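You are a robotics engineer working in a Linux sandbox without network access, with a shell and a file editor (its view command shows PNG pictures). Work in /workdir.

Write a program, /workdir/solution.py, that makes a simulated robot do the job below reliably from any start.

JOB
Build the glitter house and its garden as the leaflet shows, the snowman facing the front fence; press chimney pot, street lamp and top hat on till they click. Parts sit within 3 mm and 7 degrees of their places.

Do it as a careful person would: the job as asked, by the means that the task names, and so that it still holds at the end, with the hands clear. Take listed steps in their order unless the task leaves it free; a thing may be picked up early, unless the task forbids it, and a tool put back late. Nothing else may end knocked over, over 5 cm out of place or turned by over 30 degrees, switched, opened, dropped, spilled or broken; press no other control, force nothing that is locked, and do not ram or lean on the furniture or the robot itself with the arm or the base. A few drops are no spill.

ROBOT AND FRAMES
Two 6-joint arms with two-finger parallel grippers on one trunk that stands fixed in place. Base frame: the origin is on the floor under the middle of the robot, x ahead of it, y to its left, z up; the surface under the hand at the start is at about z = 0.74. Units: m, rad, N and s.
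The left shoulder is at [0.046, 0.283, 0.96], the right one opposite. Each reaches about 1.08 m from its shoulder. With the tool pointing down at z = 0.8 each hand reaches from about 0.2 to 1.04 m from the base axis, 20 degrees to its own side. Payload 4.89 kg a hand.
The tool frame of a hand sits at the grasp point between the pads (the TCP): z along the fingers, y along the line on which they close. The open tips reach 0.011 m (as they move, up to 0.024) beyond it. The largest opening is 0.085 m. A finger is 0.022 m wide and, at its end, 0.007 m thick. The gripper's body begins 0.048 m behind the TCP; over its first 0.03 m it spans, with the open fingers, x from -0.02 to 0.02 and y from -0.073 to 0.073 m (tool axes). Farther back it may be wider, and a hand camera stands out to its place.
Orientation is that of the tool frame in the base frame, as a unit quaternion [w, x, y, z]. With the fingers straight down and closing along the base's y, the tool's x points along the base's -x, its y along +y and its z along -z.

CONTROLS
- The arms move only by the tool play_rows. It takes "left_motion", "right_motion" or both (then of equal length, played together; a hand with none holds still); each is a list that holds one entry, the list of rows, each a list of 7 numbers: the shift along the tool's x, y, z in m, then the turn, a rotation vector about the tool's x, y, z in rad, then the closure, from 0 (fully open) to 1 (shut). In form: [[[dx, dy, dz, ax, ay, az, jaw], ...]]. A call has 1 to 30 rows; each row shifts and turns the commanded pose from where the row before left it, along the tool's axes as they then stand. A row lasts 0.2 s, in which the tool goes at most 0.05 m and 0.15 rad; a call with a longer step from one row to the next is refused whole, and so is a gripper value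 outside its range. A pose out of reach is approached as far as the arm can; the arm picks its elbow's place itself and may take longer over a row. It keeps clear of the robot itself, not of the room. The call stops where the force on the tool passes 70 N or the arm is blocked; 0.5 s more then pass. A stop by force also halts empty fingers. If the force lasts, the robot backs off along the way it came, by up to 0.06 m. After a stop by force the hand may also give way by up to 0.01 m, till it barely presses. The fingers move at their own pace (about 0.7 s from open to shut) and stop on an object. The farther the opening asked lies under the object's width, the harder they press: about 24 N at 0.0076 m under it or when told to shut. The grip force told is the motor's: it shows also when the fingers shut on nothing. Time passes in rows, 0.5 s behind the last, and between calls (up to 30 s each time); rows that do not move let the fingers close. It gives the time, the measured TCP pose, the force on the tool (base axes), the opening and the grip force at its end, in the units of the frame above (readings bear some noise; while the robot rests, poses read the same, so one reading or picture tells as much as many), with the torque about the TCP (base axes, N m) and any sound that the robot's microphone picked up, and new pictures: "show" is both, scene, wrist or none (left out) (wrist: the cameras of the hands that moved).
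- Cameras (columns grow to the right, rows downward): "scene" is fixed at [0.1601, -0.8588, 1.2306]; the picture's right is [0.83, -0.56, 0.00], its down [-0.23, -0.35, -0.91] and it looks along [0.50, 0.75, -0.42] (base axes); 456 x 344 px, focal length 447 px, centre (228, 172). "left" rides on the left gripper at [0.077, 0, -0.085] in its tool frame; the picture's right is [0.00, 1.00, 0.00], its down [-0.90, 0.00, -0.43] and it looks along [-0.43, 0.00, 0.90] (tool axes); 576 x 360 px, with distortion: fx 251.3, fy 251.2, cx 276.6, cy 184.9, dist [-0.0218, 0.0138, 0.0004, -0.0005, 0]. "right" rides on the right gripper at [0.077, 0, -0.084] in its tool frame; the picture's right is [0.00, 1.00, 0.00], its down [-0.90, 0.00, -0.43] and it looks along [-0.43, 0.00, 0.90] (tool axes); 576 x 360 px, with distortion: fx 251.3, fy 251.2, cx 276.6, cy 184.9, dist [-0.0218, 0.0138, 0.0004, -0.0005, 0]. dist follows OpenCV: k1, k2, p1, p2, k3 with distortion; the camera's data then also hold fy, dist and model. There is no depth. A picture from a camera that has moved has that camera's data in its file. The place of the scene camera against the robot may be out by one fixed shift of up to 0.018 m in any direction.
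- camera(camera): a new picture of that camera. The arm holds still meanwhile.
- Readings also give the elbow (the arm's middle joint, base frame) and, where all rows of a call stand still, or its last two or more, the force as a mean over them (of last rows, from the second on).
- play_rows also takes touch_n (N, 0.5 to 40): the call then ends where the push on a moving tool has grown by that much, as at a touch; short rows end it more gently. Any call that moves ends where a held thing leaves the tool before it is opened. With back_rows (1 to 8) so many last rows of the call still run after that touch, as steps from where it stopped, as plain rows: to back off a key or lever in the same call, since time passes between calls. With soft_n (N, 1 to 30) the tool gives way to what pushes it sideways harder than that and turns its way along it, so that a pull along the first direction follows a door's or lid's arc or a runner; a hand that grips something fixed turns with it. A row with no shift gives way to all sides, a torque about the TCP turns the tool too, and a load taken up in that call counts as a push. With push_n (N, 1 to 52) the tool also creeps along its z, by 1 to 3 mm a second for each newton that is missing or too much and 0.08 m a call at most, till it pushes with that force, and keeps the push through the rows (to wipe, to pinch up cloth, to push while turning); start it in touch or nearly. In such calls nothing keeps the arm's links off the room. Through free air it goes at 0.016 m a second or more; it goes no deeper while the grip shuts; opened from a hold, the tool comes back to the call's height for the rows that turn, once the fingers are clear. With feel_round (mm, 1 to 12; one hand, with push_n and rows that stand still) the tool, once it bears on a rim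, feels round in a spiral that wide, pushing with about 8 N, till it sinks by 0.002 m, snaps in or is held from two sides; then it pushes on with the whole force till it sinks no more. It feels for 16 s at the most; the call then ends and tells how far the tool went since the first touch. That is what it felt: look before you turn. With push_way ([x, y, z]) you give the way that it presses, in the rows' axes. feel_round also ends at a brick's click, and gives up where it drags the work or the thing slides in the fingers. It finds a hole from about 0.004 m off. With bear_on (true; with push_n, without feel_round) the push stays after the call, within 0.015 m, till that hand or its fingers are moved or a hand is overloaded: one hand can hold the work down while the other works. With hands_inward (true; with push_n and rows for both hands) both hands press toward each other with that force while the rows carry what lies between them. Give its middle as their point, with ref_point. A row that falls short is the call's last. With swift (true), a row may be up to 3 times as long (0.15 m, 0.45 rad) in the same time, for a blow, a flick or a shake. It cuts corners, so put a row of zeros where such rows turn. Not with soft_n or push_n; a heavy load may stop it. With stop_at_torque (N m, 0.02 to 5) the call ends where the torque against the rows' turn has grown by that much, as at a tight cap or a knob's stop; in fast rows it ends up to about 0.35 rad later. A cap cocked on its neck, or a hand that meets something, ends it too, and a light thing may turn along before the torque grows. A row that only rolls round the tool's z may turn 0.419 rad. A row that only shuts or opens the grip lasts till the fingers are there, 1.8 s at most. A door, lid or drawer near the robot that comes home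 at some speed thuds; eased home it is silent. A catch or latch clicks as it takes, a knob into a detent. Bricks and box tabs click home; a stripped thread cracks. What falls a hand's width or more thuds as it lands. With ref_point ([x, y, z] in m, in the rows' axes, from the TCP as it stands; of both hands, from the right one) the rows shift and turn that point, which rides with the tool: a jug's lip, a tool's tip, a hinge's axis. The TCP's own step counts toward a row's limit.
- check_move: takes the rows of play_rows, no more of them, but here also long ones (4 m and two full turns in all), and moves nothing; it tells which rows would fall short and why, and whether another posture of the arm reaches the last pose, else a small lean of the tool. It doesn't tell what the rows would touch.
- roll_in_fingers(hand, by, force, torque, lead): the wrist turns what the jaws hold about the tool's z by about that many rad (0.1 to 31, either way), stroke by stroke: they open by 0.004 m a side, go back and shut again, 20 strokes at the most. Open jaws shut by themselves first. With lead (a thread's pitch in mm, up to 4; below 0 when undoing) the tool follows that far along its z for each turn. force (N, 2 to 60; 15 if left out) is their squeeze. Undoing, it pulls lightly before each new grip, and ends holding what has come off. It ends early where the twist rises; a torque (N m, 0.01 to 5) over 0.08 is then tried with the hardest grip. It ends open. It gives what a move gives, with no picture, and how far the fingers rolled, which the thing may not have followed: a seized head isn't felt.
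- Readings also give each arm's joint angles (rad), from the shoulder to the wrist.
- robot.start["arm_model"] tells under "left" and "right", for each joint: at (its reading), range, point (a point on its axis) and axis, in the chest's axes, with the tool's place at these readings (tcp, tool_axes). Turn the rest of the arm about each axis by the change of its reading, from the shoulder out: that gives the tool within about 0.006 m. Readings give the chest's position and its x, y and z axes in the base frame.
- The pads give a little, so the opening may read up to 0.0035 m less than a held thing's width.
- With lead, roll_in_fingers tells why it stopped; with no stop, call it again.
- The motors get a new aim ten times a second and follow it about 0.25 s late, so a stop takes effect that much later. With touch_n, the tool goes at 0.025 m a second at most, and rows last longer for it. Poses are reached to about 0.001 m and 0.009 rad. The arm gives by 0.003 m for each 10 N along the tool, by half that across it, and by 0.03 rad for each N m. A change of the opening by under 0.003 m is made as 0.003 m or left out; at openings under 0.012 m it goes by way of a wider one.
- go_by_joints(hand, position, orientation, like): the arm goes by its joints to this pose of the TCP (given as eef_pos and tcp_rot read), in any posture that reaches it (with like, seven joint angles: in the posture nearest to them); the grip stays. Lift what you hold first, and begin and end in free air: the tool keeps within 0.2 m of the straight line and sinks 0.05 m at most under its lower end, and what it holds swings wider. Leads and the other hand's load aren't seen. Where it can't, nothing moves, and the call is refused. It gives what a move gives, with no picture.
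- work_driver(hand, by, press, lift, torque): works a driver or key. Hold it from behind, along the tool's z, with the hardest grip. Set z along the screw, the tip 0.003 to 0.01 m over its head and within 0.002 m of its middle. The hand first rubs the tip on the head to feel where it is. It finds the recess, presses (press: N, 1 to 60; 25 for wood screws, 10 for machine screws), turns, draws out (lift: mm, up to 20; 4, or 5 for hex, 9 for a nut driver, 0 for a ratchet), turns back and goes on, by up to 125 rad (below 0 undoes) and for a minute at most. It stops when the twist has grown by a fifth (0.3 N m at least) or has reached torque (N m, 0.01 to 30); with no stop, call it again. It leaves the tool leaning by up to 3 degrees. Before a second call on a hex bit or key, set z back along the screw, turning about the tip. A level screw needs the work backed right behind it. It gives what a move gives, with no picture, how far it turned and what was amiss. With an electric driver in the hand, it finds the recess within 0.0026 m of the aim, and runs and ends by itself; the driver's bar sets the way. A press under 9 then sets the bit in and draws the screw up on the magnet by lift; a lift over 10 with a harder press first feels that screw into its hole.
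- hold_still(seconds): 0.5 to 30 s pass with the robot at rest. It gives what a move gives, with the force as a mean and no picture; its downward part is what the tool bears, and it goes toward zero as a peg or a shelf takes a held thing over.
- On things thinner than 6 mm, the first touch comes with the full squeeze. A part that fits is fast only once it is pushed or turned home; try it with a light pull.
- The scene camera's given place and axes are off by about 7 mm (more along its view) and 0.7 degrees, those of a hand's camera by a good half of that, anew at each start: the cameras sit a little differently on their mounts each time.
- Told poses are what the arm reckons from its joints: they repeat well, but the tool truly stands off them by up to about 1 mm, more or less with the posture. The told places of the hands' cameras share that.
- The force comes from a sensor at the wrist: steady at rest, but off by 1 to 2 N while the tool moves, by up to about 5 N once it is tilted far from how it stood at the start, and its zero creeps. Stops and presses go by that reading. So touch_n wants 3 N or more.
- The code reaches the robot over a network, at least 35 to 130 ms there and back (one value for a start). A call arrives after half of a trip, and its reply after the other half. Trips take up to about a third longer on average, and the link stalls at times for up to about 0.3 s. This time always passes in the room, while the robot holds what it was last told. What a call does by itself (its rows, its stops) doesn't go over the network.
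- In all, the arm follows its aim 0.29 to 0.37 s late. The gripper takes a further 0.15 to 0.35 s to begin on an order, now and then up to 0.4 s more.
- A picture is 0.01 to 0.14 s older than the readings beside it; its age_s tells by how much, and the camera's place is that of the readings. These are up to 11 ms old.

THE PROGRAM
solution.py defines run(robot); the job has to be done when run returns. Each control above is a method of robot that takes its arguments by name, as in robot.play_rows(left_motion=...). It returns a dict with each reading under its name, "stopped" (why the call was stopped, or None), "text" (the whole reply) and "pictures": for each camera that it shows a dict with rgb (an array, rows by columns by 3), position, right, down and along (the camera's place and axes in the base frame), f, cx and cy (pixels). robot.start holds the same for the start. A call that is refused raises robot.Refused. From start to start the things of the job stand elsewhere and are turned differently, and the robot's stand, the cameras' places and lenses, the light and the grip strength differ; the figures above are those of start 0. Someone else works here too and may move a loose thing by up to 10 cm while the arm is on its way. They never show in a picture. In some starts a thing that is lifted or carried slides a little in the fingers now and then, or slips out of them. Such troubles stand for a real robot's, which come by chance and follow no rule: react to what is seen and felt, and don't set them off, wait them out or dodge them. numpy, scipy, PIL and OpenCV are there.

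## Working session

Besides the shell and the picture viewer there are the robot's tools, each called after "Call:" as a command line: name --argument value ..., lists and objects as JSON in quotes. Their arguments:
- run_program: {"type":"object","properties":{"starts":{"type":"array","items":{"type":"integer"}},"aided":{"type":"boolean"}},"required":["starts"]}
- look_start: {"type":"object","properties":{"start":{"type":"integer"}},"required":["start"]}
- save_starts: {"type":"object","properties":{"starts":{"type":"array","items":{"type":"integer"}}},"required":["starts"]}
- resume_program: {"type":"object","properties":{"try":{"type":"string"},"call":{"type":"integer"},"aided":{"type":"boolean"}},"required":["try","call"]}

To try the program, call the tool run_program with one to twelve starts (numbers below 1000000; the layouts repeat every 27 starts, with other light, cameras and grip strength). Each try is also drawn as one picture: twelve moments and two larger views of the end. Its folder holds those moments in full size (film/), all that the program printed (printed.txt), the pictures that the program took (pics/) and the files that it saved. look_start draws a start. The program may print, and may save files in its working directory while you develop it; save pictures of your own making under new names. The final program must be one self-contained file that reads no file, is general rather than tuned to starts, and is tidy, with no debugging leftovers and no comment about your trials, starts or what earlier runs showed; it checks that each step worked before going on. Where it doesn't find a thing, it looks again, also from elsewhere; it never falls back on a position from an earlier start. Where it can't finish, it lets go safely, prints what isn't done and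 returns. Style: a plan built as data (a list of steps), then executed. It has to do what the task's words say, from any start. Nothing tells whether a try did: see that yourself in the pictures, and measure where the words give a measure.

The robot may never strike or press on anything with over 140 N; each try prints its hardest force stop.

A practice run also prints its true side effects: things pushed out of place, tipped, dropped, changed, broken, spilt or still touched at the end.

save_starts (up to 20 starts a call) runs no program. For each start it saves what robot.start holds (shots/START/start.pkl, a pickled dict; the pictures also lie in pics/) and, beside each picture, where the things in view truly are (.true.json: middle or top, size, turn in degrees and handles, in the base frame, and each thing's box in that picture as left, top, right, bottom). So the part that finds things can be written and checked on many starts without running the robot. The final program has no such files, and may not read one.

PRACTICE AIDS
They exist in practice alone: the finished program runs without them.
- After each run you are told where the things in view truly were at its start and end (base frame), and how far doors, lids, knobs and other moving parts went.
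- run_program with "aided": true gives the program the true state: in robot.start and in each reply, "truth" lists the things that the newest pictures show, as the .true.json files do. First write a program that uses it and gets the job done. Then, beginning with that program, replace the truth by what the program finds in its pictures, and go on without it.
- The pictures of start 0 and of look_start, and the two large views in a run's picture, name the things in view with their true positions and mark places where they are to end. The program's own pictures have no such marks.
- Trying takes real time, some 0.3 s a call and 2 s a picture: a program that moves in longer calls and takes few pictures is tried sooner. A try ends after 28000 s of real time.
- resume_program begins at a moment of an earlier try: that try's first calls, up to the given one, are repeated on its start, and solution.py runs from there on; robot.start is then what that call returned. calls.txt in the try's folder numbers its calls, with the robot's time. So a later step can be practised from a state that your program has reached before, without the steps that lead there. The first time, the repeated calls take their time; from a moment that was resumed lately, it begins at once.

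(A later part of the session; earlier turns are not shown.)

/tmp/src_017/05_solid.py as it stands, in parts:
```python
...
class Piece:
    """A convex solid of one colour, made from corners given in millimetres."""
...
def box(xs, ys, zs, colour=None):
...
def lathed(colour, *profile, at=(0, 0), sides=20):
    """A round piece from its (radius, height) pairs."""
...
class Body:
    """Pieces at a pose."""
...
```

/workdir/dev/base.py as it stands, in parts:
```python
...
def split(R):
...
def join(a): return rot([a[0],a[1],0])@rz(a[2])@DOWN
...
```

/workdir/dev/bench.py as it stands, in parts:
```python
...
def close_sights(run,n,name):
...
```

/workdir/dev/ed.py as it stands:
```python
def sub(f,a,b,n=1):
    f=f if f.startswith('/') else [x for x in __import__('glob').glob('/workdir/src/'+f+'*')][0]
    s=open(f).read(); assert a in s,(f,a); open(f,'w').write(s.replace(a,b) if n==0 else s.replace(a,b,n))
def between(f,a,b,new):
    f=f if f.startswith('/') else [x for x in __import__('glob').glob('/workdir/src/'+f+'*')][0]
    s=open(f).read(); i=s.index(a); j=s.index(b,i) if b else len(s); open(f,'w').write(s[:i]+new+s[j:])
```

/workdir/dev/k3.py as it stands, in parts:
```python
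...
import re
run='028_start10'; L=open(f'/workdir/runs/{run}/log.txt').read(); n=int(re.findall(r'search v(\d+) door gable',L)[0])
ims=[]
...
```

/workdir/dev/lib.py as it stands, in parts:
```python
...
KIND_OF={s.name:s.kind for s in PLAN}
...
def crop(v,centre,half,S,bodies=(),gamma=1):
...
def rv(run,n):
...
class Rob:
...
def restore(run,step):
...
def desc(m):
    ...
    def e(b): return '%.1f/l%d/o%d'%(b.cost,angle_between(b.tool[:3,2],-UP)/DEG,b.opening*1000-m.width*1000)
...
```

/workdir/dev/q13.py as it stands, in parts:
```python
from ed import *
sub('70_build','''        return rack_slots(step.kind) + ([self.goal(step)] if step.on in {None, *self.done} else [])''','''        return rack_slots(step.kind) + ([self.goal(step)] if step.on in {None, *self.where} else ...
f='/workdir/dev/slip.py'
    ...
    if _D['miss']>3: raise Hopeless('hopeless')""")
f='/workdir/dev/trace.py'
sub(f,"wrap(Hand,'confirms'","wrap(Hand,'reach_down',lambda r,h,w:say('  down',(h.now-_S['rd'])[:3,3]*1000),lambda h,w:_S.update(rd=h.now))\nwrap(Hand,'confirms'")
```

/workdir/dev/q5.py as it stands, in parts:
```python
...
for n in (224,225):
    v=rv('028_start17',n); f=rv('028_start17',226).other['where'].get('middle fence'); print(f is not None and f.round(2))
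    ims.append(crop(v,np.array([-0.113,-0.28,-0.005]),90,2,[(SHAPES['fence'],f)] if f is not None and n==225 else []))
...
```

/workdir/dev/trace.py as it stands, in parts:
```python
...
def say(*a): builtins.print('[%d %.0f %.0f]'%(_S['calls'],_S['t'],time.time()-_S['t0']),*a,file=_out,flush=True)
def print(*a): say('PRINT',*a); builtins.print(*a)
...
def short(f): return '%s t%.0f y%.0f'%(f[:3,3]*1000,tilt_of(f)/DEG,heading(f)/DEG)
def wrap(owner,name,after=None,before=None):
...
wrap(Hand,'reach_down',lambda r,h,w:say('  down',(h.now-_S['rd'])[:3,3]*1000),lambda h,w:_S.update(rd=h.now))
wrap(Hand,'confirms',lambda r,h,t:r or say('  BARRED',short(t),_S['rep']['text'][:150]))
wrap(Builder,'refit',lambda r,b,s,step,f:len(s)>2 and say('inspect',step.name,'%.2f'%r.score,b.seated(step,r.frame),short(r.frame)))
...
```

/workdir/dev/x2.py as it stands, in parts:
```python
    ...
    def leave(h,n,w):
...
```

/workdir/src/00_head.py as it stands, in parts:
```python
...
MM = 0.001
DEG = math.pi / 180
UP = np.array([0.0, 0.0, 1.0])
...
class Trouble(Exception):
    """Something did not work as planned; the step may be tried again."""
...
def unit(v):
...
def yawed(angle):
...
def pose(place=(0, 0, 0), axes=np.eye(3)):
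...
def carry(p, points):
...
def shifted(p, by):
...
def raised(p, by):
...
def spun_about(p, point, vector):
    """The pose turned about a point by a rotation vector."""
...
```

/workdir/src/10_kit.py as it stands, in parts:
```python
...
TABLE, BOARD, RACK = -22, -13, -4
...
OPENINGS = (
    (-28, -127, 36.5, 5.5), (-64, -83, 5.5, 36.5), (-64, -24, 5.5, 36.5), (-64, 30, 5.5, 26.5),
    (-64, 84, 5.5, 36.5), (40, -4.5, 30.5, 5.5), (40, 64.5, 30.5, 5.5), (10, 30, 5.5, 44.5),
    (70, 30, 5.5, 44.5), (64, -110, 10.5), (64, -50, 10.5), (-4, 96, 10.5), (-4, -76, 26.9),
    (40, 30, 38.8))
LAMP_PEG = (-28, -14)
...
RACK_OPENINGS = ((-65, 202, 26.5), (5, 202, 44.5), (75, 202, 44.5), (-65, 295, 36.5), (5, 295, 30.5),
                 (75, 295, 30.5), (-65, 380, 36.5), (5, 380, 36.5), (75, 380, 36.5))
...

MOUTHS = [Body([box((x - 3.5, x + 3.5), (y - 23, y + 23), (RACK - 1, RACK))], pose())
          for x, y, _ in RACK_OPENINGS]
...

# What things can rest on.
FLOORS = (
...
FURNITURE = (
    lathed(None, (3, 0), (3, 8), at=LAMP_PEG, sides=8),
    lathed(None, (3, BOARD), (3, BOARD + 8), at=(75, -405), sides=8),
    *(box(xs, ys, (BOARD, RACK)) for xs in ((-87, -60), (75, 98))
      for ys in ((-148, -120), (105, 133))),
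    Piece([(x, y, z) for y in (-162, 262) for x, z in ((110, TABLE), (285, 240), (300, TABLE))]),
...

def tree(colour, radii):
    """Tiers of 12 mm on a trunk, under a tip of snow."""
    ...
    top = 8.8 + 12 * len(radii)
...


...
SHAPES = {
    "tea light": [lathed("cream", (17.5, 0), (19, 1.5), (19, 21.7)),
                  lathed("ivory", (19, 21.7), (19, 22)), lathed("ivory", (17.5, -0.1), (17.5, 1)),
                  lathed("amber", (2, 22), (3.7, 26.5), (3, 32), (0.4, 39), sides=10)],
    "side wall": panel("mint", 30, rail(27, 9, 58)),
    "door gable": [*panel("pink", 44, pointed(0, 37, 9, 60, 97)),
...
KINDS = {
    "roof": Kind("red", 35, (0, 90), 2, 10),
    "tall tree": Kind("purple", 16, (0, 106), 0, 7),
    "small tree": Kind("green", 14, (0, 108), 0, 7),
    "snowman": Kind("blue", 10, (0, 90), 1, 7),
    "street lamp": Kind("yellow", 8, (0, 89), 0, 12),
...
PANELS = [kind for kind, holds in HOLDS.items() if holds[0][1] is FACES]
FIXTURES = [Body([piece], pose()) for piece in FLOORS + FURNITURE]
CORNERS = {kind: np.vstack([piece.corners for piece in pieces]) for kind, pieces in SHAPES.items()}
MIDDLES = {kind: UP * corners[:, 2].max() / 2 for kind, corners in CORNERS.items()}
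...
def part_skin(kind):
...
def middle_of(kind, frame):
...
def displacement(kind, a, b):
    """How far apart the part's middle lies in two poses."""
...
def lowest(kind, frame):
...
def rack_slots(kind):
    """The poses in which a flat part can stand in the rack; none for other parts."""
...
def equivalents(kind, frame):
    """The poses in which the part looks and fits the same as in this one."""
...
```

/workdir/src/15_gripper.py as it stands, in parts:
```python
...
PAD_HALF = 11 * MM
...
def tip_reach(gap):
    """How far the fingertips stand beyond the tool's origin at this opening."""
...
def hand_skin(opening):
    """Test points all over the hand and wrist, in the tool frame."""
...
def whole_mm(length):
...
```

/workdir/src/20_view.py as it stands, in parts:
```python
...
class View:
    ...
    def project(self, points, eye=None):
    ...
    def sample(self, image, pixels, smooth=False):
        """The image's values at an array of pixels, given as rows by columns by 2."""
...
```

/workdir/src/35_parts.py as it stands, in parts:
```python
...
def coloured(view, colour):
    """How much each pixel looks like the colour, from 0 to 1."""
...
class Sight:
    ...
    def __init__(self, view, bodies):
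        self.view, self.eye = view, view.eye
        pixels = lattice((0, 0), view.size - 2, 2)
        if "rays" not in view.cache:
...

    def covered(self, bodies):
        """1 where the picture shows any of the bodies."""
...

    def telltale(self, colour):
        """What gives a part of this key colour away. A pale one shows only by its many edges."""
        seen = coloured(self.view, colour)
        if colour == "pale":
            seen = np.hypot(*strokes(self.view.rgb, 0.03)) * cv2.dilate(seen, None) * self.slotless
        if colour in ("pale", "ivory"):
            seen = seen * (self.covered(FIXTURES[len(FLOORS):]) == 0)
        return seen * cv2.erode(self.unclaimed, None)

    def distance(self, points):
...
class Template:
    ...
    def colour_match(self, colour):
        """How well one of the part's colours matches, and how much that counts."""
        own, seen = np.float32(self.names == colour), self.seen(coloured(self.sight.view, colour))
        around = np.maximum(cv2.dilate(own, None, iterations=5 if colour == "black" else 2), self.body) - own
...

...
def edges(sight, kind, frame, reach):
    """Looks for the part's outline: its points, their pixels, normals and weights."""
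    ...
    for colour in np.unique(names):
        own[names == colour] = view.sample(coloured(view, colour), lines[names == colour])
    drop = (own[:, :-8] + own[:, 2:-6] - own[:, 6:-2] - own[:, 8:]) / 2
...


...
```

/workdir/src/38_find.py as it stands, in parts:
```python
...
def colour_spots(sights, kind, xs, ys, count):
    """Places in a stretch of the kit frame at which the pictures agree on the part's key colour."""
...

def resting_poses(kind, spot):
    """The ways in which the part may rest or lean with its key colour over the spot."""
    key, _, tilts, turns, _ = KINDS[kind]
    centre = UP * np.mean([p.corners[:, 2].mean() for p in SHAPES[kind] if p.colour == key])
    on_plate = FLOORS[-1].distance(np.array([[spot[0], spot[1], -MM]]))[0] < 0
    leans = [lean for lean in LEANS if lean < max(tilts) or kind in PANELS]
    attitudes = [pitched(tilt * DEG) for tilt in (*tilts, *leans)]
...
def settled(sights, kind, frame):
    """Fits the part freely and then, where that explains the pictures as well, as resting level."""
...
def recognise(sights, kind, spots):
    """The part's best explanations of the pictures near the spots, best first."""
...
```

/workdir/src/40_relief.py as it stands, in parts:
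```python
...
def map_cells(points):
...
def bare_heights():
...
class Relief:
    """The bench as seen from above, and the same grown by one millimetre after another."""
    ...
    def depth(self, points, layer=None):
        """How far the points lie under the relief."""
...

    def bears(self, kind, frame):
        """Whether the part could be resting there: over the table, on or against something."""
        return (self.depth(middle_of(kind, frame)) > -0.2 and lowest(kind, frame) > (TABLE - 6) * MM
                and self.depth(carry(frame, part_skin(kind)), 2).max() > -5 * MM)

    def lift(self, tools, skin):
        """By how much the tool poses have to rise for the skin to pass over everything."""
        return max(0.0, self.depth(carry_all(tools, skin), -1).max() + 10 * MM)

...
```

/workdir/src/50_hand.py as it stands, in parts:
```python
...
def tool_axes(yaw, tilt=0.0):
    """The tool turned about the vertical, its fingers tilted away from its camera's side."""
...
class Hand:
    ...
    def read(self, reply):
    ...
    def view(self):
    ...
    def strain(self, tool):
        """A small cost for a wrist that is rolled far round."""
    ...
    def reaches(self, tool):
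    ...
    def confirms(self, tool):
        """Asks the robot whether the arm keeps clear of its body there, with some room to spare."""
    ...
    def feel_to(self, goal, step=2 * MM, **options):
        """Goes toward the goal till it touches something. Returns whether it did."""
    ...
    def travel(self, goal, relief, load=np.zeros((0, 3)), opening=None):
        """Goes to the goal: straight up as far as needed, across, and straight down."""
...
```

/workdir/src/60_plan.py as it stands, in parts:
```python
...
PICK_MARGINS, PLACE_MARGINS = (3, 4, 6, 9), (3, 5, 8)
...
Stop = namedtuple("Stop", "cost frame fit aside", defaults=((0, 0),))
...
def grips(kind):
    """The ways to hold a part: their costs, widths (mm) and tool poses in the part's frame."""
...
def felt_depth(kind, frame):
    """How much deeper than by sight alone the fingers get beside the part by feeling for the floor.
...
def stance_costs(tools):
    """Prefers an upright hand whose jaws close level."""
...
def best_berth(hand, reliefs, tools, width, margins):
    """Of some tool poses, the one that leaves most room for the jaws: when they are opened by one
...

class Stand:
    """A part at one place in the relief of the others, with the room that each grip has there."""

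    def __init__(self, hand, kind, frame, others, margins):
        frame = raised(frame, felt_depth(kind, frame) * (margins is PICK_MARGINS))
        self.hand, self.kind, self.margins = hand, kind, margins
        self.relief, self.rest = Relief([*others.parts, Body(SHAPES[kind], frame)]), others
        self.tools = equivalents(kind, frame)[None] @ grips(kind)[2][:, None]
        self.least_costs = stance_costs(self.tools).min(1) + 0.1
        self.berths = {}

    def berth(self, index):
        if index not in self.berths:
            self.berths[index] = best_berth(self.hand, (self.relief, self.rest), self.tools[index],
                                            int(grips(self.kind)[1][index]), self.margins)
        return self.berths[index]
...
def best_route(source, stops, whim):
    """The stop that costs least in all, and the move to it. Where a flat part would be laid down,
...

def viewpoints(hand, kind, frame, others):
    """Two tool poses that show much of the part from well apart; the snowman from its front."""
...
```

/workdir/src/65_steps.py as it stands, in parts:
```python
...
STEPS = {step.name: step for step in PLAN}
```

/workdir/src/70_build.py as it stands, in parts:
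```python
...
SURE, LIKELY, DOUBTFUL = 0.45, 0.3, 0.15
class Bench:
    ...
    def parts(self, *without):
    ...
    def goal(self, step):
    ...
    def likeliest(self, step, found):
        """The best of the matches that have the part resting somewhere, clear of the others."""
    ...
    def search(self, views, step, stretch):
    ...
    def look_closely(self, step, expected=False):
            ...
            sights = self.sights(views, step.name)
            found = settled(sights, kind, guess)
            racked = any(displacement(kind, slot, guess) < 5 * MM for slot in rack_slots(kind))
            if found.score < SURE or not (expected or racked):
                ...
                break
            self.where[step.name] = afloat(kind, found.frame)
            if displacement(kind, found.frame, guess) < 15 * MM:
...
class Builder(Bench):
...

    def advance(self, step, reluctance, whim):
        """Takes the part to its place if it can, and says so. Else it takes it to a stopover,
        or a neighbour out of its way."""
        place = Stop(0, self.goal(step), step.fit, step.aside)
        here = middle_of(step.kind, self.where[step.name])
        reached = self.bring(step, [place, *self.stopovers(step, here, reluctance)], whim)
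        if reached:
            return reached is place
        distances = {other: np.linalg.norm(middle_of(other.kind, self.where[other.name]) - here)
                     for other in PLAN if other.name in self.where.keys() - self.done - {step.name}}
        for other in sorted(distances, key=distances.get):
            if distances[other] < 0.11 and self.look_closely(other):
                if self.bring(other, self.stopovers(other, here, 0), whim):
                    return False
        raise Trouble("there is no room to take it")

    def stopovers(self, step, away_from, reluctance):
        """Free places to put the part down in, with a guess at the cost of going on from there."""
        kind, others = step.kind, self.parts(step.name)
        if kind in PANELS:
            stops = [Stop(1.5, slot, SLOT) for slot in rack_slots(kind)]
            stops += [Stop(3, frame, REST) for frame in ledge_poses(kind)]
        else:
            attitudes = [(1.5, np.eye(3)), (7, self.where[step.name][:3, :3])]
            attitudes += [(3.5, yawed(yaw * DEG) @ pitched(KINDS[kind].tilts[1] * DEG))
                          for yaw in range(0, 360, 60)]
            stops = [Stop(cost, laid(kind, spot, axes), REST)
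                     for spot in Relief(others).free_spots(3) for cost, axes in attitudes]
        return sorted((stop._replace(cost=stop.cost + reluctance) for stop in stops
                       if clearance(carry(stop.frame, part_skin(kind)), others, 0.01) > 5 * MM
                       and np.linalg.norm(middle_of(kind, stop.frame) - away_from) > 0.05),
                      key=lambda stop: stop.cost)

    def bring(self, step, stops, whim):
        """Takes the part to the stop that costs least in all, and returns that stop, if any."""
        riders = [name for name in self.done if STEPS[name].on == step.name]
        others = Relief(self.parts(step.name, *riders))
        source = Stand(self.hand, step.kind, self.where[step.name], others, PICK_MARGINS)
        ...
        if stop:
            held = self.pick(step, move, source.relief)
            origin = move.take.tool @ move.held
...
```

```bash
cd /workdir/dev && ./py show.py 029_start20 "tea light" 60 0 | grep -v "search.*None" | cut -c1-120 | head -24; ./py show.py 029_start20 "snowman" 100 0 | grep -v "search.*None" | cut -c1-120 | head -30; grep -A200 "STEP top hat" ../runs/029_start4/log.txt | grep -v "search.*None" | sed 's/^\[\([0-9]*\) [0-9]* [0-9]*\]/\1/; s/  */ /g' | cut -c1-110 | head -22
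```

```text
117 close v48 0.62 [-59.3 -202. -12.9] t0 y1 err [-0.4 -0.1 -1. ] tilt 0.0/0.0
119 move 0.8 take 0.1 lean 0 open 56 leave 0.1 lean 0 open 54 to [40. 30. -9.] t0 y0
125 picked gap 37.3 f 9
129 SLIP [-37.1 -150.5 59.8] t180 y-156 
131 MOVEFAIL [-44.6 -102.6 -8.3] 13.959641466704847 [0.1 -0.2 0.3] [40.3 30. 74.5] t180 y180
131 PRINT the part left the right hand
139 search v52 0.17 [-110.5 166.7 3.3] t64 y160
144 close v55 NONE
144 search v52 0.17 [-125.9 166.2 4.2] t119 y-39
149 close v57 NONE
158 search v59 0.34 [-45.4 -169.6 -13.2] t0 y1
164 close v63 0.53 [-45.2 -169.7 -12.9] t0 y-1 err [-0.2 0.1 -1. ] tilt 0.0/0.0
169 close v65 0.48 [-45.3 -169.7 -12.9] t0 y-2 err [-0.3 0.1 -1. ] tilt 0.0/0.0
171 move 0.9 take 0.1 lean 0 open 56 leave 0.1 lean 0 open 54 to [40. 30. -9.] t0 y0
177 picked gap 37.5 f 11
179 stop 5 (right hand): the held thing left the tool
181 MOVEFAIL [-56.4 -130.5 -4.8] 49.36688622495145 [0.2 -0.3 -0.2] [42.7 30. 64.5] t180 y180
181 PRINT the part left the right hand
192 search v69 0.23 [241.9 -299.5 -6.3] t63 y0
197 close v73 NONE
197 search v69 0.18 [-57.5 -180.7 12.4] t146 y40
204 close v75 NONE
211 search v77 0.22 [-118. 172.1 2.4] t130 y-158
216 close v80 NONE
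906 close v264 0.54 [-59.6 -270.1 -13. ] t0 y1 err [-0.9 -0.3 -0.1] tilt 0.0/0.0 yaw 1.2
908 move 0.4 take 0.1 lean 0 open 44 leave 0.1 lean 0 open 42 to [-4. -76. -9.] t0 y-0
914 picked gap 26.0 f 23
918 SLIP [-27.7 -159.2 58.5] t180 y161 
920 MOVEFAIL [-0.4 0. -0.1] 0.07416093448552614 [-0.3 -1. -0.1] [-3.9 -76. 65.9] t180 y160
920 PRINT the part left the right hand
928 search v268 0.63 [-38.7 -205. -0.4] t90 y163
933 close v271 0.58 [-39. -204.9 -0. ] t90 y-18 err [0. -0. -0.6] tilt 90.0/90.0 yaw -91.0
935 move 1.8 take 0.4 lean 31 open 44 leave 0.9 lean 60 open 42 to [-4. -76. -9.] t0 y0
939 touch [0.6 0.2 24. ] [0.6 0.4 0. ]
939 PRINT the fingers met something on their way down
946 close v275 0.61 [-38.7 -204.9 -0. ] t90 y-17 err [-0.2 0.1 -0.6] tilt 90.0/90.0 yaw -89.9
948 move 2.1 take 0.5 lean 41 open 44 leave 0.8 lean 50 open 42 to [-4. -76. -9.] t0 y0
952 touch [0.8 0.4 26. ] [0.8 0.8 -0.8]
952 PRINT the fingers met something on their way down
969 search v282 0.27 [230.7 -277. -9. ] t90 y-177
974 close v286 NONE
980 search v288 0.21 [111.6 -207.6 -9. ] t90 y27
985 close v291 NONE
989 search v293 0.32 [113.3 254.3 9. ] t90 y95
993 close v295 0.33 [112.8 257. 9. ] t90 y-94 err [173.5 431.2 8.4] tilt 90.0/90.0 yaw -167.1
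993 search v293 0.29 [169.2 300.9 9. ] t90 y171
997 close v297 NONE
1001 close v299 0.34 [113.9 256.8 9. ] t90 y86 err [174.6 431. 8.4] tilt 90.0/90.0 yaw 12.9
1003 move 1.6 take 0.4 lean 23 open 38 leave 0.2 lean 20 open 42 to [-131.5 -408. 2.5] t90 y0
1009 PRINT the fingers closed to 19 mm
1016 close v303 0.32 [113.7 256.8 8.9] t90 y86 err [174.4 431. 8.3] tilt 90.0/90.0 yaw 12.8
1018 move 2.6 take 1.4 lean 28 open 34 leave 0.2 lean 20 open 42 to [-131.5 -408. 2.5] t90 y0
1024 PRINT the fingers closed to 19 mm
1031 close v307 0.32 [114. 256.8 9. ] t90 y86 err [174.8 431. 8.4] tilt 90.0/90.0 yaw 12.8
1011 == STEP top hat
1020 close v228 top hat 0.64 [ 107.7 -325.9 -15.9] t30 y-1 -
1022 move 0.9 take 0.2 lean 10 open 34 leave 0.3 lean 40 open 32 to [ -4. -76.1 41.7] t0 y0
1030 picked gap 15.7 f 20
1034 SLIP top hat [ 89.2 -276.2 110.3] t164 y178 
1036 MOVEFAIL [ 63.6 -125.3 -15.1] 15.19882902241702 [-1.2 -0.9 0.6] [-12.4 -76.1 133.8] t140 y180
1036 PRINT top hat: the part left the right hand
1036 == STEP snowman
1046 search v232 top hat 0.62 [ 118.2 -312.1 -10.3] t105 y-178
1050 close v236 snowman 0.52 [ -4.1 -76.3 -9.4] t0 y-0 err [-0.1 -0.5 0.6] tilt 0.0/0.0 yaw 1.0
1057 close v239 top hat 0.64 [ 118. -312.6 -10. ] t104 y-157 -
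1057 PRINT top hat: there is no room to take it
1057 == STEP snowman
1063 close v242 snowman 0.50 [ -4.2 -76.4 -9.3] t0 y-1 err [-0.2 -0.6 0.6] tilt 0.0/0.0 yaw 0.5
1070 close v245 top hat 0.60 [ 117.9 -312.6 -10.1] t105 y-154 -
1070 PRINT top hat: there is no room to take it
1070 == STEP snowman
1100 search v259 top hat 0.20 [147.5 360.3 -10.1] t105 y79
1104 close v261 top hat NONE
1104 search v259 top hat 0.19 [144.3 349.1 7.9] t105 y81
1108 close v263 top hat NONE
1114 close v265 snowman 0.50 [ -4.1 -76.2 -9.4] t0 y-1 err [-0. -0.4 0.6] tilt 0.0/0.0 yaw 0.2
```

```bash
cd /workdir/dev && cat > q14.py <<'E'
from lib import *
r='029_start20'
a=[crop(rv(r,n),np.array([-0.072,-0.177,0.0]),50,2) for n in (77,78,79)]
v=rv(r,295); b=crop(v,np.array([0.113,0.24,0.009]),100,1,[(FURNITURE[6:7],pose())])
c=[crop(rv('029_start4',n),np.array([0.118,-0.312,-0.01]),100,1,[(FURNITURE,pose())]) for n in (239,240)]
d=[crop(rv(r,n),np.array([0.113,0.24,0.009]),100,1,[(FURNITURE[6:7],pose())]) for n in (296,293)]
cv2.imwrite('/workdir/v/a.png',np.vstack([np.hstack(a+[b]),np.hstack(c+d)]))
print(rv(r,77).camera.white)
E
./py q14.py
```

```text
[0.996 0.996 0.997]
```

View /workdir/v/a.png

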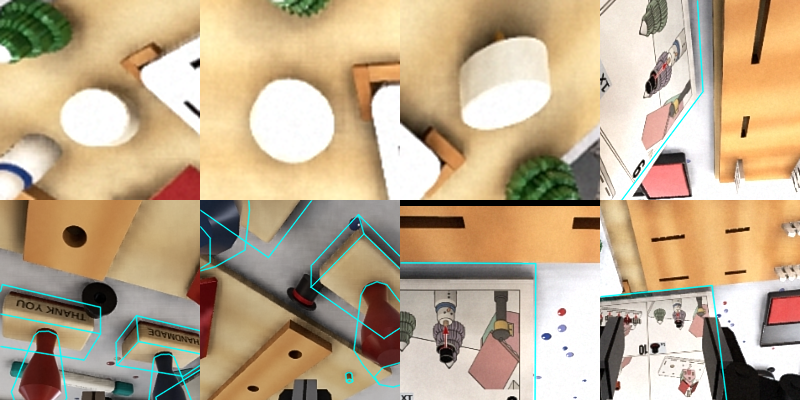

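```bash
cd /workdir/dev && cat > q15.py <<'E'
from lib import *
import re,collections
T=collections.defaultdict(list);F=collections.defaultdict(list)
for r in sorted(glob.glob('/workdir/runs/%s*/'%sys.argv[1])):
    for l in open(r+'log.txt'):
        m=re.search(r'close v(\d+) ([a-z ]+) (\d\.\d\d) \[([^\]]*)\] t(\d+)(.*)',l)
        if not m: continue
        k=KIND_OF[m[2]]; e=re.search(r'err \[([^\]]*)\] tilt ([\d.]+)/([\d.]+)',l); tag='%s/%s:%s'%(r.split('start')[1][:-1],m[1],m[3])
        if e and (np.linalg.norm([float(x) for x in e[1].split()])>6 and not (k in('fence','side wall','small tree') and np.linalg.norm([float(x) for x in e[1].split()])>40) or abs(float(e[2])-float(e[3]))>12): F[k].append(tag+'(%.0f,t%s/%s)'%(np.linalg.norm([float(x) for x in e[1].split()]),m[5],e[3]))
        else: T[k].append((float(m[3]),tag))
for k in T: print(k,len(T[k]),'low',*[t for _,t in sorted(T[k])[:4]],'p10 %.2f'%np.percentile([s for s,_ in T[k]],10),'| BAD',*F[k][:8])
E
./py q15.py 029; grep -B100 -m1 "STEP tea" ../runs/029_start20/log.txt | grep -E "tea|hat" | cut -c1-100
```

```text
chimney pot 29 low 0/10:0.41 0/109:0.52 7/12:0.54 0/124:0.55 p10 0.55 | BAD
fence 178 low 0/303:0.36 13/261:0.37 9/215:0.37 7/326:0.38 p10 0.46 | BAD 2/230:0.36(96,t28/0.0) 2/233:0.37(97,t30/0.0) 4/341:0.48(84,t90/0.0) 4/350:0.43(83,t90/0.0) 4/382:0.35(82,t90/0.0) 4/384:0.34(94,t90/0.0) 7/343:0.42(73,t90/0.0) 7/353:0.38(62,t90/0.0)
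tea light 31 low 15/54:0.31 20/114:0.35 9/44:0.41 9/48:0.41 p10 0.41 | BAD 15/35:0.33(2,t114/90.0)
side wall 95 low 5/49:0.51 2/72:0.52 2/80:0.52 20/196:0.52 p10 0.56 | BAD 7/347:0.54(10,t90/90.0) 7/374:0.52(235,t32/0.0)
door gable 60 low 9/87:0.51 4/129:0.55 13/42:0.56 13/45:0.57 p10 0.62 | BAD
back gable 54 low 13/56:0.46 13/48:0.48 7/161:0.52 7/125:0.53 p10 0.54 | BAD 2/116:0.39(15,t0/0.0)
roof 32 low 23/60:0.61 18/87:0.62 13/83:0.63 23/68:0.65 p10 0.65 | BAD
tall tree 29 low 0/131:0.67 0/136:0.72 2/119:0.73 23/90:0.73 p10 0.73 | BAD
small tree 63 low 2/140:0.61 18/115:0.68 13/129:0.69 18/123:0.69 p10 0.76 | BAD
street lamp 36 low 11/155:0.50 20/252:0.52 9/166:0.53 18/130:0.54 p10 0.55 | BAD
snowman 59 low 2/165:0.46 2/182:0.46 0/191:0.48 5/167:0.48 p10 0.49 | BAD 20/295:0.33(465,t90/90.0) 20/299:0.34(465,t90/90.0) 20/303:0.32(465,t90/90.0) 20/307:0.32(465,t90/90.0) 20/354:0.30(477,t90/90.0)
top hat 39 low 18/168:0.35 18/162:0.37 18/174:0.37 2/168:0.60 p10 0.60 | BAD
gate 36 low 7/251:0.57 7/302:0.59 9/203:0.63 18/206:0.65 p10 0.66 | BAD 7/261:0.47(302,t101/25.0) 7/263:0.44(302,t102/25.0) 7/271:0.46(318,t58/26.0) 7/275:0.47(318,t58/26.0) 7/282:0.44(338,t125/26.0) 7/286:0.41(334,t90/26.0) 7/289:0.45(334,t90/26.0)
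[23 46 220] search v6 tea light 0.14 None
[23 46 249] search v6 top hat 0.55 [ -81.7 -446.6  -17.4] t29 y-98
[30 92 292] search v10 tea light 0.31 [ -59.3 -202.1  -13.2] t0 y-1
[35 111 309] close v13 tea light 0.51 [ -59.7 -202.1  -12.9] t0 y-3 err [-0.7 -0.3 -1. ] tilt 0.0/0.
[109 475 942] == STEP tea light
```

```bash
cd /workdir/dev && cat > vc.py <<'E'
# vc.py RUN start/view ... : crops of close looks with the fitted part drawn
from lib import *
import re
ims=[]
for a in sys.argv[2:]:
    s,n=a.split('/'); n=int(n); run='%s_start%s'%(sys.argv[1],s); L=open(f'/workdir/runs/{run}/log.txt').read()
    m=re.search(r'close v%d ([a-z ]+) (\d\.\d\d) \[([^\]]*)\]'%n,L); p=np.array([float(x) for x in m[3].split()])*MM
    f=rv(run,n+2).other['where'].get(m[1]); k=KIND_OF[m[1]]
    ok=f is not None and np.linalg.norm(f[:3,3]-p)<0.002
    col=[crop(rv(run,n+i),middle_of(k,f) if ok else p,70,1,[(SHAPES[k],f)] if ok and i else []) for i in (0,1)]
    cv2.putText(col[0],a,(2,12),0,0.45,(255,0,0),1); ims.append(np.vstack(col)); print(a,m[1],m[2],np.round(p*1000))
cv2.imwrite('/workdir/v/a.png',np.hstack(ims))
E
./py vc.py 029 7/261 7/271 7/282 4/341 7/343 2/230 18/168 15/35 15/54
```

```text
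7/261 gate 0.47 [140. 393.  -6.]
7/271 gate 0.46 [198. 376. -15.]
7/282 gate 0.44 [181. 423.  11.]
4/341 left fence 0.48 [  7. 243.  -0.]
7/343 left fence 0.42 [ 71. 245.  -1.]
2/230 side fence 0.36 [122. 281.  -9.]
18/168 top hat 0.35 [ -91. -291.  -12.]
15/35 tea light 0.33 [ -38. -163.   13.]
15/54 tea light 0.31 [ -38. -163.    6.]
```

View /workdir/v/a.png

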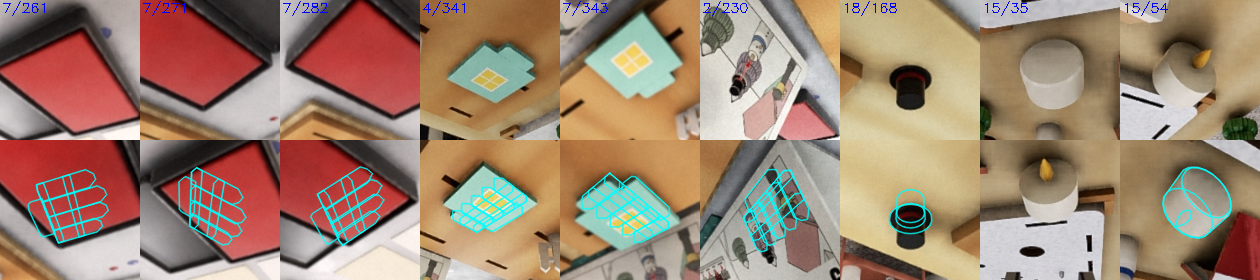

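```bash
cd /workdir/dev && grep -A60 "STEP top hat" ../runs/029_start18/log.txt | grep -v "search.*None" | sed 's/^\[\([0-9]*\) [0-9]* [0-9]*\]/\1/; s/  */ /g' | cut -c1-110 | head -20; grep "search v6 top hat" ../runs/029_start18/log.txt; cat > q16.py <<'E'
from bench import *
ims=[]
for n in (162,168,174):
    ss=close_sights('029_start18',n,'top hat'); x,y=-0.091,-0.291
    spots=colour_spots(ss,'top hat',(x-.05,x+.05),(y-.05,y+.05),1); fs=recognise(ss,'top hat',spots)
    print(n,np.round(np.array(spots)*1000),' | '.join('%.2f %s'%(f.score,short(f.frame)) for f in fs))
    for s in ss:
        v=s.view; a=crop(v,np.array([x,y,-0.008]),35,2); ims.append(a)
    u=np.round(v.project(np.array([x,y,-0.008]))).astype(int)
for c in ('black','red'): ims.append(cv2.cvtColor(cv2.resize(np.uint8(255*coloured(v,c)[u[1]-35:u[1]+35,u[0]-35:u[0]+35]),None,fx=2,fy=2),cv2.COLOR_GRAY2BGR))
cv2.imwrite('/workdir/v/a.png',np.hstack(ims))
E
./py q16.py
```

```text
706 == STEP top hat
713 close v162 top hat 0.37 [ -91.3 -290.9 -12.2] t179 y-178 -
713 PRINT top hat: there is no room to take it
713 == STEP snowman
719 close v165 snowman 0.51 [ -4.4 -75.9 -9.1] t0 y0 err [-0.3 -0.2 0.7] tilt 0.0/0.0 yaw -0.1
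726 close v168 top hat 0.35 [ -91.1 -290.9 -12. ] t180 y-177 -
726 PRINT top hat: there is no room to take it
726 == STEP snowman
732 close v171 snowman 0.49 [ -4.4 -75.9 -9.2] t0 y0 err [-0.3 -0.2 0.6] tilt 0.0/0.0 yaw 0.1
739 close v174 top hat 0.37 [ -91. -290.8 -12. ] t180 y-176 -
739 PRINT top hat: there is no room to take it
739 == STEP snowman
756 search v181 top hat 0.16 [ 153.4 -238.1 14. ] t148 y160
763 close v184 top hat NONE
771 search v186 top hat 0.34 [ 50.1 -14. 9.9] t149 y-180
775 close v190 top hat NONE
787 close v194 snowman 0.51 [ -4.1 -76. -9.1] t0 y0 err [-0. -0.3 0.7] tilt 0.0/0.0 yaw 0.1
793 search v196 top hat 0.53 [ -91.2 -290.3 -13.2] t0 y-0
798 close v199 top hat 0.67 [ -91.1 -291. -13. ] t0 y2 -
800 move 0.6 take 0.2 lean 0 open 34 leave 0.1 lean 0 open 32 to [ -4.1 -76. 41.9] t0 y0
[23 47 241] search v6 top hat 0.44 [-117.7 -247.7  -13.1] t0 y-0
162 [[-126. -320.   31.]] 0.18 [-117.  -309.1   15.2] t147 y-160 | 0.18 [-114.7 -312.1    6.7] t50 y61 | 0.18 [-116.4 -309.3    6.7] t50 y39 | 0.17 [-118.4 -309.7   14.8] t148 y-180 | 0.16 [-110.6 -304.4    6.7] t54 y-164
168 [[-123. -317.   25.]] 0.18 [-115.5 -307.8   13.8] t148 y-179 | 0.18 [-114.2 -312.5    6.4] t50 y61 | 0.17 [-115.1 -307.6   13.4] t148 y-161 | 0.17 [-119.3 -315.1    9.3] t52 y39 | 0.16 [-108.1 -304.8   12.2] t146 y-21
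174 [[-120. -314.   25.]] 0.18 [-111.2 -305.5   -3.8] t60 y39 | 0.18 [-104.2 -299.6    3.8] t151 y61 | 0.18 [-114.6 -312.     6.2] t49 y60 | 0.17 [-114.6 -307.1   13.4] t147 y-159 | 0.15 [-110.7 -306.5   15.2] t146 y-20
```

View /workdir/v/a.png

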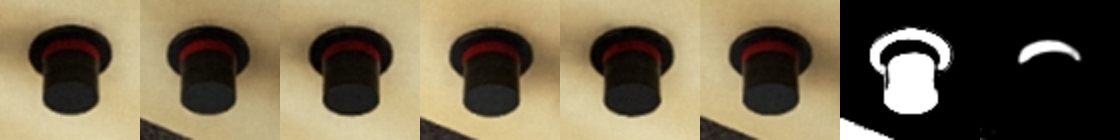

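```bash
cd /workdir/dev && cat > q17.py <<'E'
from ed import *
f='35_parts'
sub(f,'''    def telltale(self, colour):
        """What gives a part of this key colour away. A pale one shows only by its many edges."""
        seen = coloured(self.view, colour)
''','''    def coloured(self, colour):
        """How much each pixel tells of the colour, given what is known to lie behind: the ink pad
        is as red as any part, and before bare wood anything pale may be the tea light."""
        if colour not in self.known:
            seen = coloured(self.view, colour)
            if colour == "red":
                seen = seen * (1 - cv2.dilate(self.covered([INK_PAD]), None, iterations=2))
            if colour in ("ivory", "cream"):
                wood = self.covered([WOOD]) * (1 - self.covered([PLATE])) * self.unclaimed
                seen = np.maximum(seen, coloured(self.view, "pale") * cv2.erode(wood, None, iterations=2))
            self.known[colour] = seen
        return self.known[colour]

    def telltale(self, colour):
        """What gives a part of this key colour away. A pale one shows only by its many edges."""
        seen = self.coloured(colour) * (1 - self.covered([LEAFLET]))
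''')
sub(f,'self.view, self.eye = view, view.eye\n','self.view, self.eye, self.known = view, view.eye, {}\n')
sub(f,'self.seen(coloured(self.sight.view, colour))','self.seen(self.sight.coloured(colour))')
sub(f,'view.sample(coloured(view, colour), lines','view.sample(sight.coloured(colour), lines')
sub(f,'self.covered(FIXTURES[len(FLOORS):])','self.covered(FURNITURE)')
between('10_kit','# What things can rest on.','def tree(','''
def fixed(*pieces):
    return [Body([piece], pose()) for piece in pieces]


# What things can rest on: table, board, the two racks and the plate.
FLOORS = fixed(
    box((-146, 500), (-1100, 700), (TABLE - 30, TABLE)),
    box((-132, 101), (-438, 428), (TABLE, BOARD)),
    box((-85, 95), (-362, -318), (BOARD, RACK)),
    box((-85, 95), (160, 420), (BOARD, RACK)),
    box((-80, 90), (-140, 130), (BOARD, 0)))
WOOD, PLATE = FLOORS[1], FLOORS[-1]

# What stands round the work: leaflet, ink pad, pegs, the plate's brackets, stamps and paper racks.
FURNITURE = fixed(
    Piece([(x, y, z) for y in (-162, 262) for x, z in ((110, TABLE), (285, 240), (300, TABLE))]),
    box((138, 285), (355, 465), (TABLE, -8)),
    lathed(None, (3, 0), (3, 8), at=LAMP_PEG, sides=8),
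    lathed(None, (3, BOARD), (3, BOARD + 8), at=(75, -405), sides=8),
    *(box(xs, ys, (BOARD, RACK)) for xs in ((-87, -60), (75, 98))
      for ys in ((-148, -120), (105, 133))),
    *(piece for y in (-240, -340) for piece in (
        box((138, 180), (y - 35, y + 35), (TABLE, 2)),
        lathed(None, (9, 0), (18, 45), (10, 62), at=(159, y), sides=8))),
    Piece([(x, y, z) for x, y in ((127, -442), (123, -517), (238, -524), (242, -448))
           for z in (TABLE, 17)]),
    box((126, 240), (-508, -455), (17, 96)),
    box((128, 250), (-900, -565), (TABLE, 105)))
LEAFLET, INK_PAD = FURNITURE[:2]
FIXTURES = FLOORS + FURNITURE


''')
sub('10_kit','FIXTURES = [Body([piece], pose()) for piece in FLOORS + FURNITURE]\n','')
between('10_kit','MOUTHS =','\ndef fixed(','')
sub('10_kit','''FIXTURES = FLOORS + FURNITURE
''','''FIXTURES = FLOORS + FURNITURE

MOUTHS = fixed(
    *(box((x - 3.5, x + 3.5), (y - 23, y + 23), (RACK - 1, RACK)) for x, y, _ in RACK_OPENINGS),
    *(box((x - size[0] / 2, x + size[0] / 2), (y - size[-1] / 2, y + size[-1] / 2), (-1, 0))
      for x, y, *size in OPENINGS))
''')
f='38_find'
sub(f,'''    key, _, tilts, turns, _ = KINDS[kind]
    centre = UP * np.mean([p.corners[:, 2].mean() for p in SHAPES[kind] if p.colour == key])
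    on_plate = FLOORS[-1].distance(np.array([[spot[0], spot[1], -MM]]))[0] < 0
''','''    tilts, turns, centre = KINDS[kind].tilts, KINDS[kind].turns, key_centre(kind)
    on_plate = np.all((spot[:2] > PLATE.low[:2]) & (spot[:2] < PLATE.high[:2]))
''')
sub(f,'''def resting_poses(''','''def key_centre(kind):
    return UP * np.mean([piece.corners[:, 2].mean() for piece in SHAPES[kind]
                         if piece.colour == KINDS[kind].key])


def resting_poses(''')
between('40_relief','    def bears(self','    def lift(','''    def bears(self, kind, frame):
        """Whether the part could be resting there: over the table, on or against something."""
        middle = middle_of(kind, frame)
        sunk = bare_heights()[tuple(map_cells(middle))] - middle[2]
        return (-0.2 < sunk < 4 * MM and lowest(kind, frame) > (TABLE - 6) * MM
                and self.depth(carry(frame, part_skin(kind)), 2).max() > -5 * MM)

''')
between('70_build','''            found = settled(sights, kind, guess)
            racked''','''            self.where[step.name] = afloat''','''            found = self.likeliest(step, [settled(sights, kind, guess)])
            racked = any(displacement(kind, slot, guess) < 5 * MM for slot in rack_slots(kind))
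            if found.score < SURE or not (expected or racked):
                x, y, _ = centre = carry(guess, key_centre(kind))
                spots = colour_spots(sights, kind, (x - 0.05, x + 0.05), (y - 0.05, y + 0.05), 1)
                spots += [centre] * all(math.dist(spot[:2], (x, y)) > 12 * MM for spot in spots)
                found = self.likeliest(step, [found, *recognise(sights, kind, spots)])
            if found.score:
                found = self.refit(sights, step, found)
            if found.score < (DOUBTFUL + 0.05 if expected else LIKELY):
                break
''')
E
./py q17.py; cat > q18.py <<'E'
from lib import *
def rough(hand,kind,frame,others):
    relief=Relief([*others.parts,Body(SHAPES[kind],frame)]); middle=middle_of(kind,frame); points=carry(frame,part_skin(kind))-middle; opts=[]
    size=np.linalg.norm(points,axis=1).max()
    for yaw,tilt,x,z in itertools.product(range(0,360,15),(0,15,-15,30,-30,45),np.array([0,-0.4,0.4])*size,(6*MM,2*MM,-0.3*size)):
        axes=tool_axes(yaw*DEG,tilt*DEG); local=points@axes
        ys=local[(abs(local[:,0]-x)<PAD_HALF)&(local[:,2]<z)&(local[:,2]>z-0.035),1]
        if len(ys)<8: continue
        w=whole_mm(np.ptp(ys))
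        if w>78: continue
        tool=pose(middle+axes@[x,(ys.max()+ys.min())/2,z-tip_reach(w*MM)],axes)
        b=best_berth(hand,(relief,others),tool[None],w,(3,6))
        if b.tool is not None: opts.append((b.cost+abs(x)/size+(z<0)*1+(z<0.003)*.3,yaw,tilt,round(x*1000),round(z*1000),w))
    return sorted(opts)
if __name__=='__main__':
  for run,n,name in (('029_start4',57,'left wall'),('029_start7',53,'left wall'),('029_start2',42,'right wall'),('029_start4',241,'top hat')):
    b,s=restore(run,name); b.where=dict(rv(run,n).other['where']); t=time.time()
    print(run,short(b.where[name]),b.where[name][2,:3].round(2)); o=rough(b.hand,s.kind,b.where[name],Relief(b.parts(name))); print(len(o),[tuple(np.round(a,1).tolist()) for a in o[:4]],'%.0fs'%(time.time()-t))
E
./py q18.py; ./py vc.py 029 4/55 7/51 2/40
```

```text
029_start4 [ 34.7 216.6   3.2] t40 y167 [-0.46 -0.45  0.77]
0 [] 3s
029_start7 [ 43.7 219.2   5.1] t43 y18 [-0.41  0.54  0.73]
8 [(1.3, 0.0, 0.0, 0.0, 2.0, 67.0), (1.3, 0.0, 15.0, 0.0, 2.0, 66.0), (1.4, 180.0, 0.0, 0.0, 2.0, 67.0), (1.4, 180.0, -15.0, 0.0, 2.0, 66.0)] 0s
029_start2 [62.  71.4 19.1] t90 y176 [-0.77 -0.64 -0.  ]
153 [(0.2, 0.0, -15.0, 0.0, 6.0, 59.0), (0.4, 0.0, -30.0, 0.0, 6.0, 58.0), (0.4, 15.0, 30.0, 0.0, 6.0, 61.0), (0.5, 195.0, -30.0, 0.0, 6.0, 61.0)] 1s
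029_start4 [ 118.  -312.6  -10. ] t104 y-157 [-0.97 -0.07 -0.24]
29 [(0.9, 0.0, 15.0, 6.0, 2.0, 24.0), (1.4, 0.0, 30.0, 0.0, 2.0, 24.0), (1.4, 345.0, 0.0, 6.0, 6.0, 24.0), (1.6, 0.0, 30.0, 0.0, -4.0, 24.0)] 1s
4/55 left wall 0.72 [ 35. 217.   3.]
7/51 left wall 0.66 [ 44. 219.   5.]
2/40 right wall 0.75 [62. 71. 19.]
```

View /workdir/v/a.png

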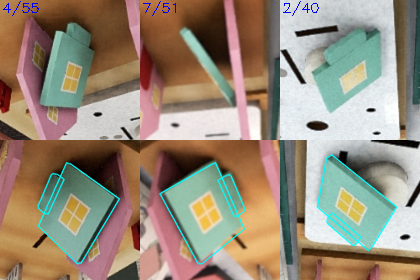

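```bash
cd /workdir/dev && cat > q19.py <<'E'
from ed import *
f='60_plan'
between(f,'class Stand:','    def berth(','''class Stand:
    """A part at one place in the relief of the others, with the room that each grip has there.
    The jaws may stand askew by some degrees, and then turn the part as they close."""

    def __init__(self, hand, kind, frame, others, margins, skews=(0,)):
        frame = raised(frame, felt_depth(kind, frame) * (margins is PICK_MARGINS))
        self.hand, self.kind, self.margins = hand, kind, margins
        self.relief, self.rest = Relief([*others.parts, Body(SHAPES[kind], frame)]), others
        frames = [equivalents(kind, spun_about(frame, middle_of(kind, frame), UP * skew * DEG))
                  for skew in skews]
        self.tools = np.vstack(frames)[None] @ grips(kind)[2][:, None]
        self.least_costs = stance_costs(self.tools).min(1) + 0.1
        self.berths = {}

''')
sub(f,'''def viewpoints(''','''def strokes_past(hand, kind, frame, others):
    """Level strokes of the shut fingers that push the part some way over free ground: their costs,
    first tool poses and ways."""
    middle, points = middle_of(kind, frame), carry(frame, part_skin(kind))
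    relief, inner = Relief([*others.parts, Body(SHAPES[kind], frame)]), 0.8 * points + 0.2 * middle
    for angle in range(0, 360, 15):
        way, across = yawed(angle * DEG).T[:2]
        free = list(itertools.takewhile(
            lambda far: others.depth(inner + far * way).max() < 0 and (middle + far * way)[0] > -0.1,
            np.arange(5, 51, 5) * MM))
        along = (points - middle) @ way
        behind = along.min() - 17 * MM
        for yaw, tilt in itertools.product(range(0, 360, 30) if len(free) > 2 else (), (0, 20, -20)):
            tool = pose(middle + behind * way, tool_axes(yaw * DEG, tilt * DEG))
            skin = carry(tool, hand_skin(0))
            path = skin + np.arange(0, free[-1] - behind, 6 * MM)[:, None, None] * way
            rise = max(relief.depth(skin, 1).max(), others.depth(path, 1).max())
            met = (abs((points - middle) @ across) < 6 * MM) & (points[:, 2] > skin[:, 2].min() + rise + MM)
            if met.sum() > 3 and hand.reaches(raised(tool, rise)):
                cost = abs(tilt) / 100 + hand.strain(tool) + 10 * (rise - free[-1])
                yield cost, raised(tool, rise), way * (min(along[met].min(), 0) + free[-1] - behind)


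def viewpoints(''')
f='70_build'
between(f,'    def advance(self','    def stopovers(self','''    def advance(self, step, reluctance, whim):
        """Takes the part to its place if it can, and says so. Else it takes it to a stopover, or
        makes room round it."""
        place = Stop(0, self.goal(step), step.fit, step.aside)
        here = middle_of(step.kind, self.where[step.name])
        stops = [place, *self.stopovers(step, here, reluctance)]
        if reached := self.bring(step, stops, whim):
            return reached is place

        def distance(other):
            return math.dist(middle_of(other.kind, self.where[other.name]), here)

        def cleared_away(other):
            return (other.name in self.where and self.look_closely(other)
                    and self.bring(other, self.stopovers(other, here, 0), whim))

        loose = [STEPS[name] for name in self.where.keys() - self.done - {step.name}]
        near = sorted((other for other in loose if distance(other) < 0.11), key=distance)
        in_the_way = (other for other in near if self.route(step, stops, whim, other.name)[1])
        if any(map(cleared_away, in_the_way)) or self.nudge(step, whim) or any(map(cleared_away, near)):
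            return False
        raise Trouble("there is no room to take it")

    def nudge(self, step, whim):
        """Pushes a part that the fingers cannot get round toward free ground, if there is a way."""
        hand, frame, luck = self.hand, self.where[step.name], np.random.default_rng()
        strokes = strokes_past(hand, step.kind, frame, Relief(self.parts(step.name)))
        for _, first, way in sorted(strokes, key=lambda stroke: stroke[0] + whim * luck.random()):
            if hand.confirms(first):
                hand.travel(raised(first, 30 * MM), Relief(self.parts()), opening=0)
                if not hand.feel_to(first, 4 * MM):
                    hand.feel_to(shifted(first, way), 4 * MM)
                    hand.move(shifted(hand.aim, -3 * MM * unit(way)))
                return True
        return False

''')
sub(f,'''                       and np.linalg.norm(middle_of(kind, stop.frame) - away_from) > 0.05),''','''                       and math.dist(middle_of(kind, stop.frame), away_from) > 0.05
                       and displacement(kind, stop.frame, self.where[step.name]) > 0.05),''')
between(f,'    def bring(self','''            held = self.pick(''','''    def route(self, step, stops, whim, *without):
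        """The part's stand, the stop that costs least in all, if any, and the move to it."""
        riders = [name for name in self.done if STEPS[name].on == step.name]
        frame, others = self.where[step.name], Relief(self.parts(step.name, *riders, *without))
        for skews in ((0,), (20, -20, 35, -35))[:1 + (abs(frame[2, 2]) < 0.5)]:
            source = Stand(self.hand, step.kind, frame, others, PICK_MARGINS, skews)
            stop, move = best_route(source, stops, whim)
            if stop:
                break
        return source, stop, move

    def bring(self, step, stops, whim):
        """Takes the part to the best of the stops, and returns that stop, if any."""
        source, stop, move = self.route(step, stops, whim)
        if stop:
''')
sub('/workdir/dev/trace.py',"wrap(Hand,'confirms'","wrap(Builder,'nudge',lambda r,b,*a:say('NUDGE',r,short(b.hand.now)))\nwrap(Hand,'confirms'")
E
./py q19.py; sed -i 's/strokes_past/pushes/; s/        strokes = pushes(hand/        options = pushes(hand/; s/in sorted(strokes, key=lambda stroke: stroke\[0\]/in sorted(options, key=lambda option: option[0]/' ../src/60_plan.py ../src/70_build.py; cat > q20.py <<'E'
from lib import *
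for run,n,name in (('029_start4',57,'left wall'),('029_start7',53,'left wall'),('029_start2',42,'right wall'),('029_start4',241,'top hat'),('028_start17',226,'middle fence')):
    b,s=restore(run,name); b.where=dict(rv(run,n).other['where']); t=time.time()
    if name not in b.where: b.where[name]=rv(run,n-1).other['where'][name]
    def pick(step,move,relief): print('  pick',step.name,desc(move),short(move.leave.tool@move.held)); return move.held
    def put(step,held,stop,*a): b.where[step.name]=stop.frame
    b.look_closely=lambda st:1
    b.pick,b.put=pick,put; b.nudge=lambda *a:print('  nudge') or True
    o=sorted(pushes(b.hand,s.kind,b.where[name],Relief(b.parts(name))),key=lambda o:o[0])
    print(run,short(b.where[name]),len(o),*['%.2f %s %s;'%(c,short(f),np.round(w*1000)) for c,f,w in o[:2]],'%.0fs'%(time.time()-t))
    b.advance(s,0,0); print('  %.0fs'%(time.time()-t))
E
./py q20.py
```

```text
029_start4 [ 34.7 216.6   3.2] t40 y167 0 1s
  nudge
  3s
029_start7 [ 43.7 219.2   5.1] t43 y18 0 0s
  nudge
  2s
029_start2 [62.  71.4 19.1] t90 y176 356 -0.31 [60.1 -4.9 38.1] t180 y180 [ 0. 68.  0.]; -0.31 [60.1 89.2 38.1] t180 y180 [ -0. -68.   0.]; 1s
  nudge
  2s
029_start4 [ 118.  -312.6  -10. ] t104 y-157 1 0.08 [ 132.7 -285.5   25.8] t160 y150 [-20. -75.   0.]; 0s
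  nudge
  5s
028_start17 [-117.2 -294.8   -8.6] t81 y145 217 -0.32 [-134.7 -294.4   12.5] t180 y180 [70.  0.  0.]; -0.32 [-136.8 -304.7   12.5] t180 y180 [67. 18.  0.]; 1s
  pick middle fence 1.6(0.4/l21/o12>0.5/l59/o16) [-65. 295. -13.] t0 y0
  4s
```

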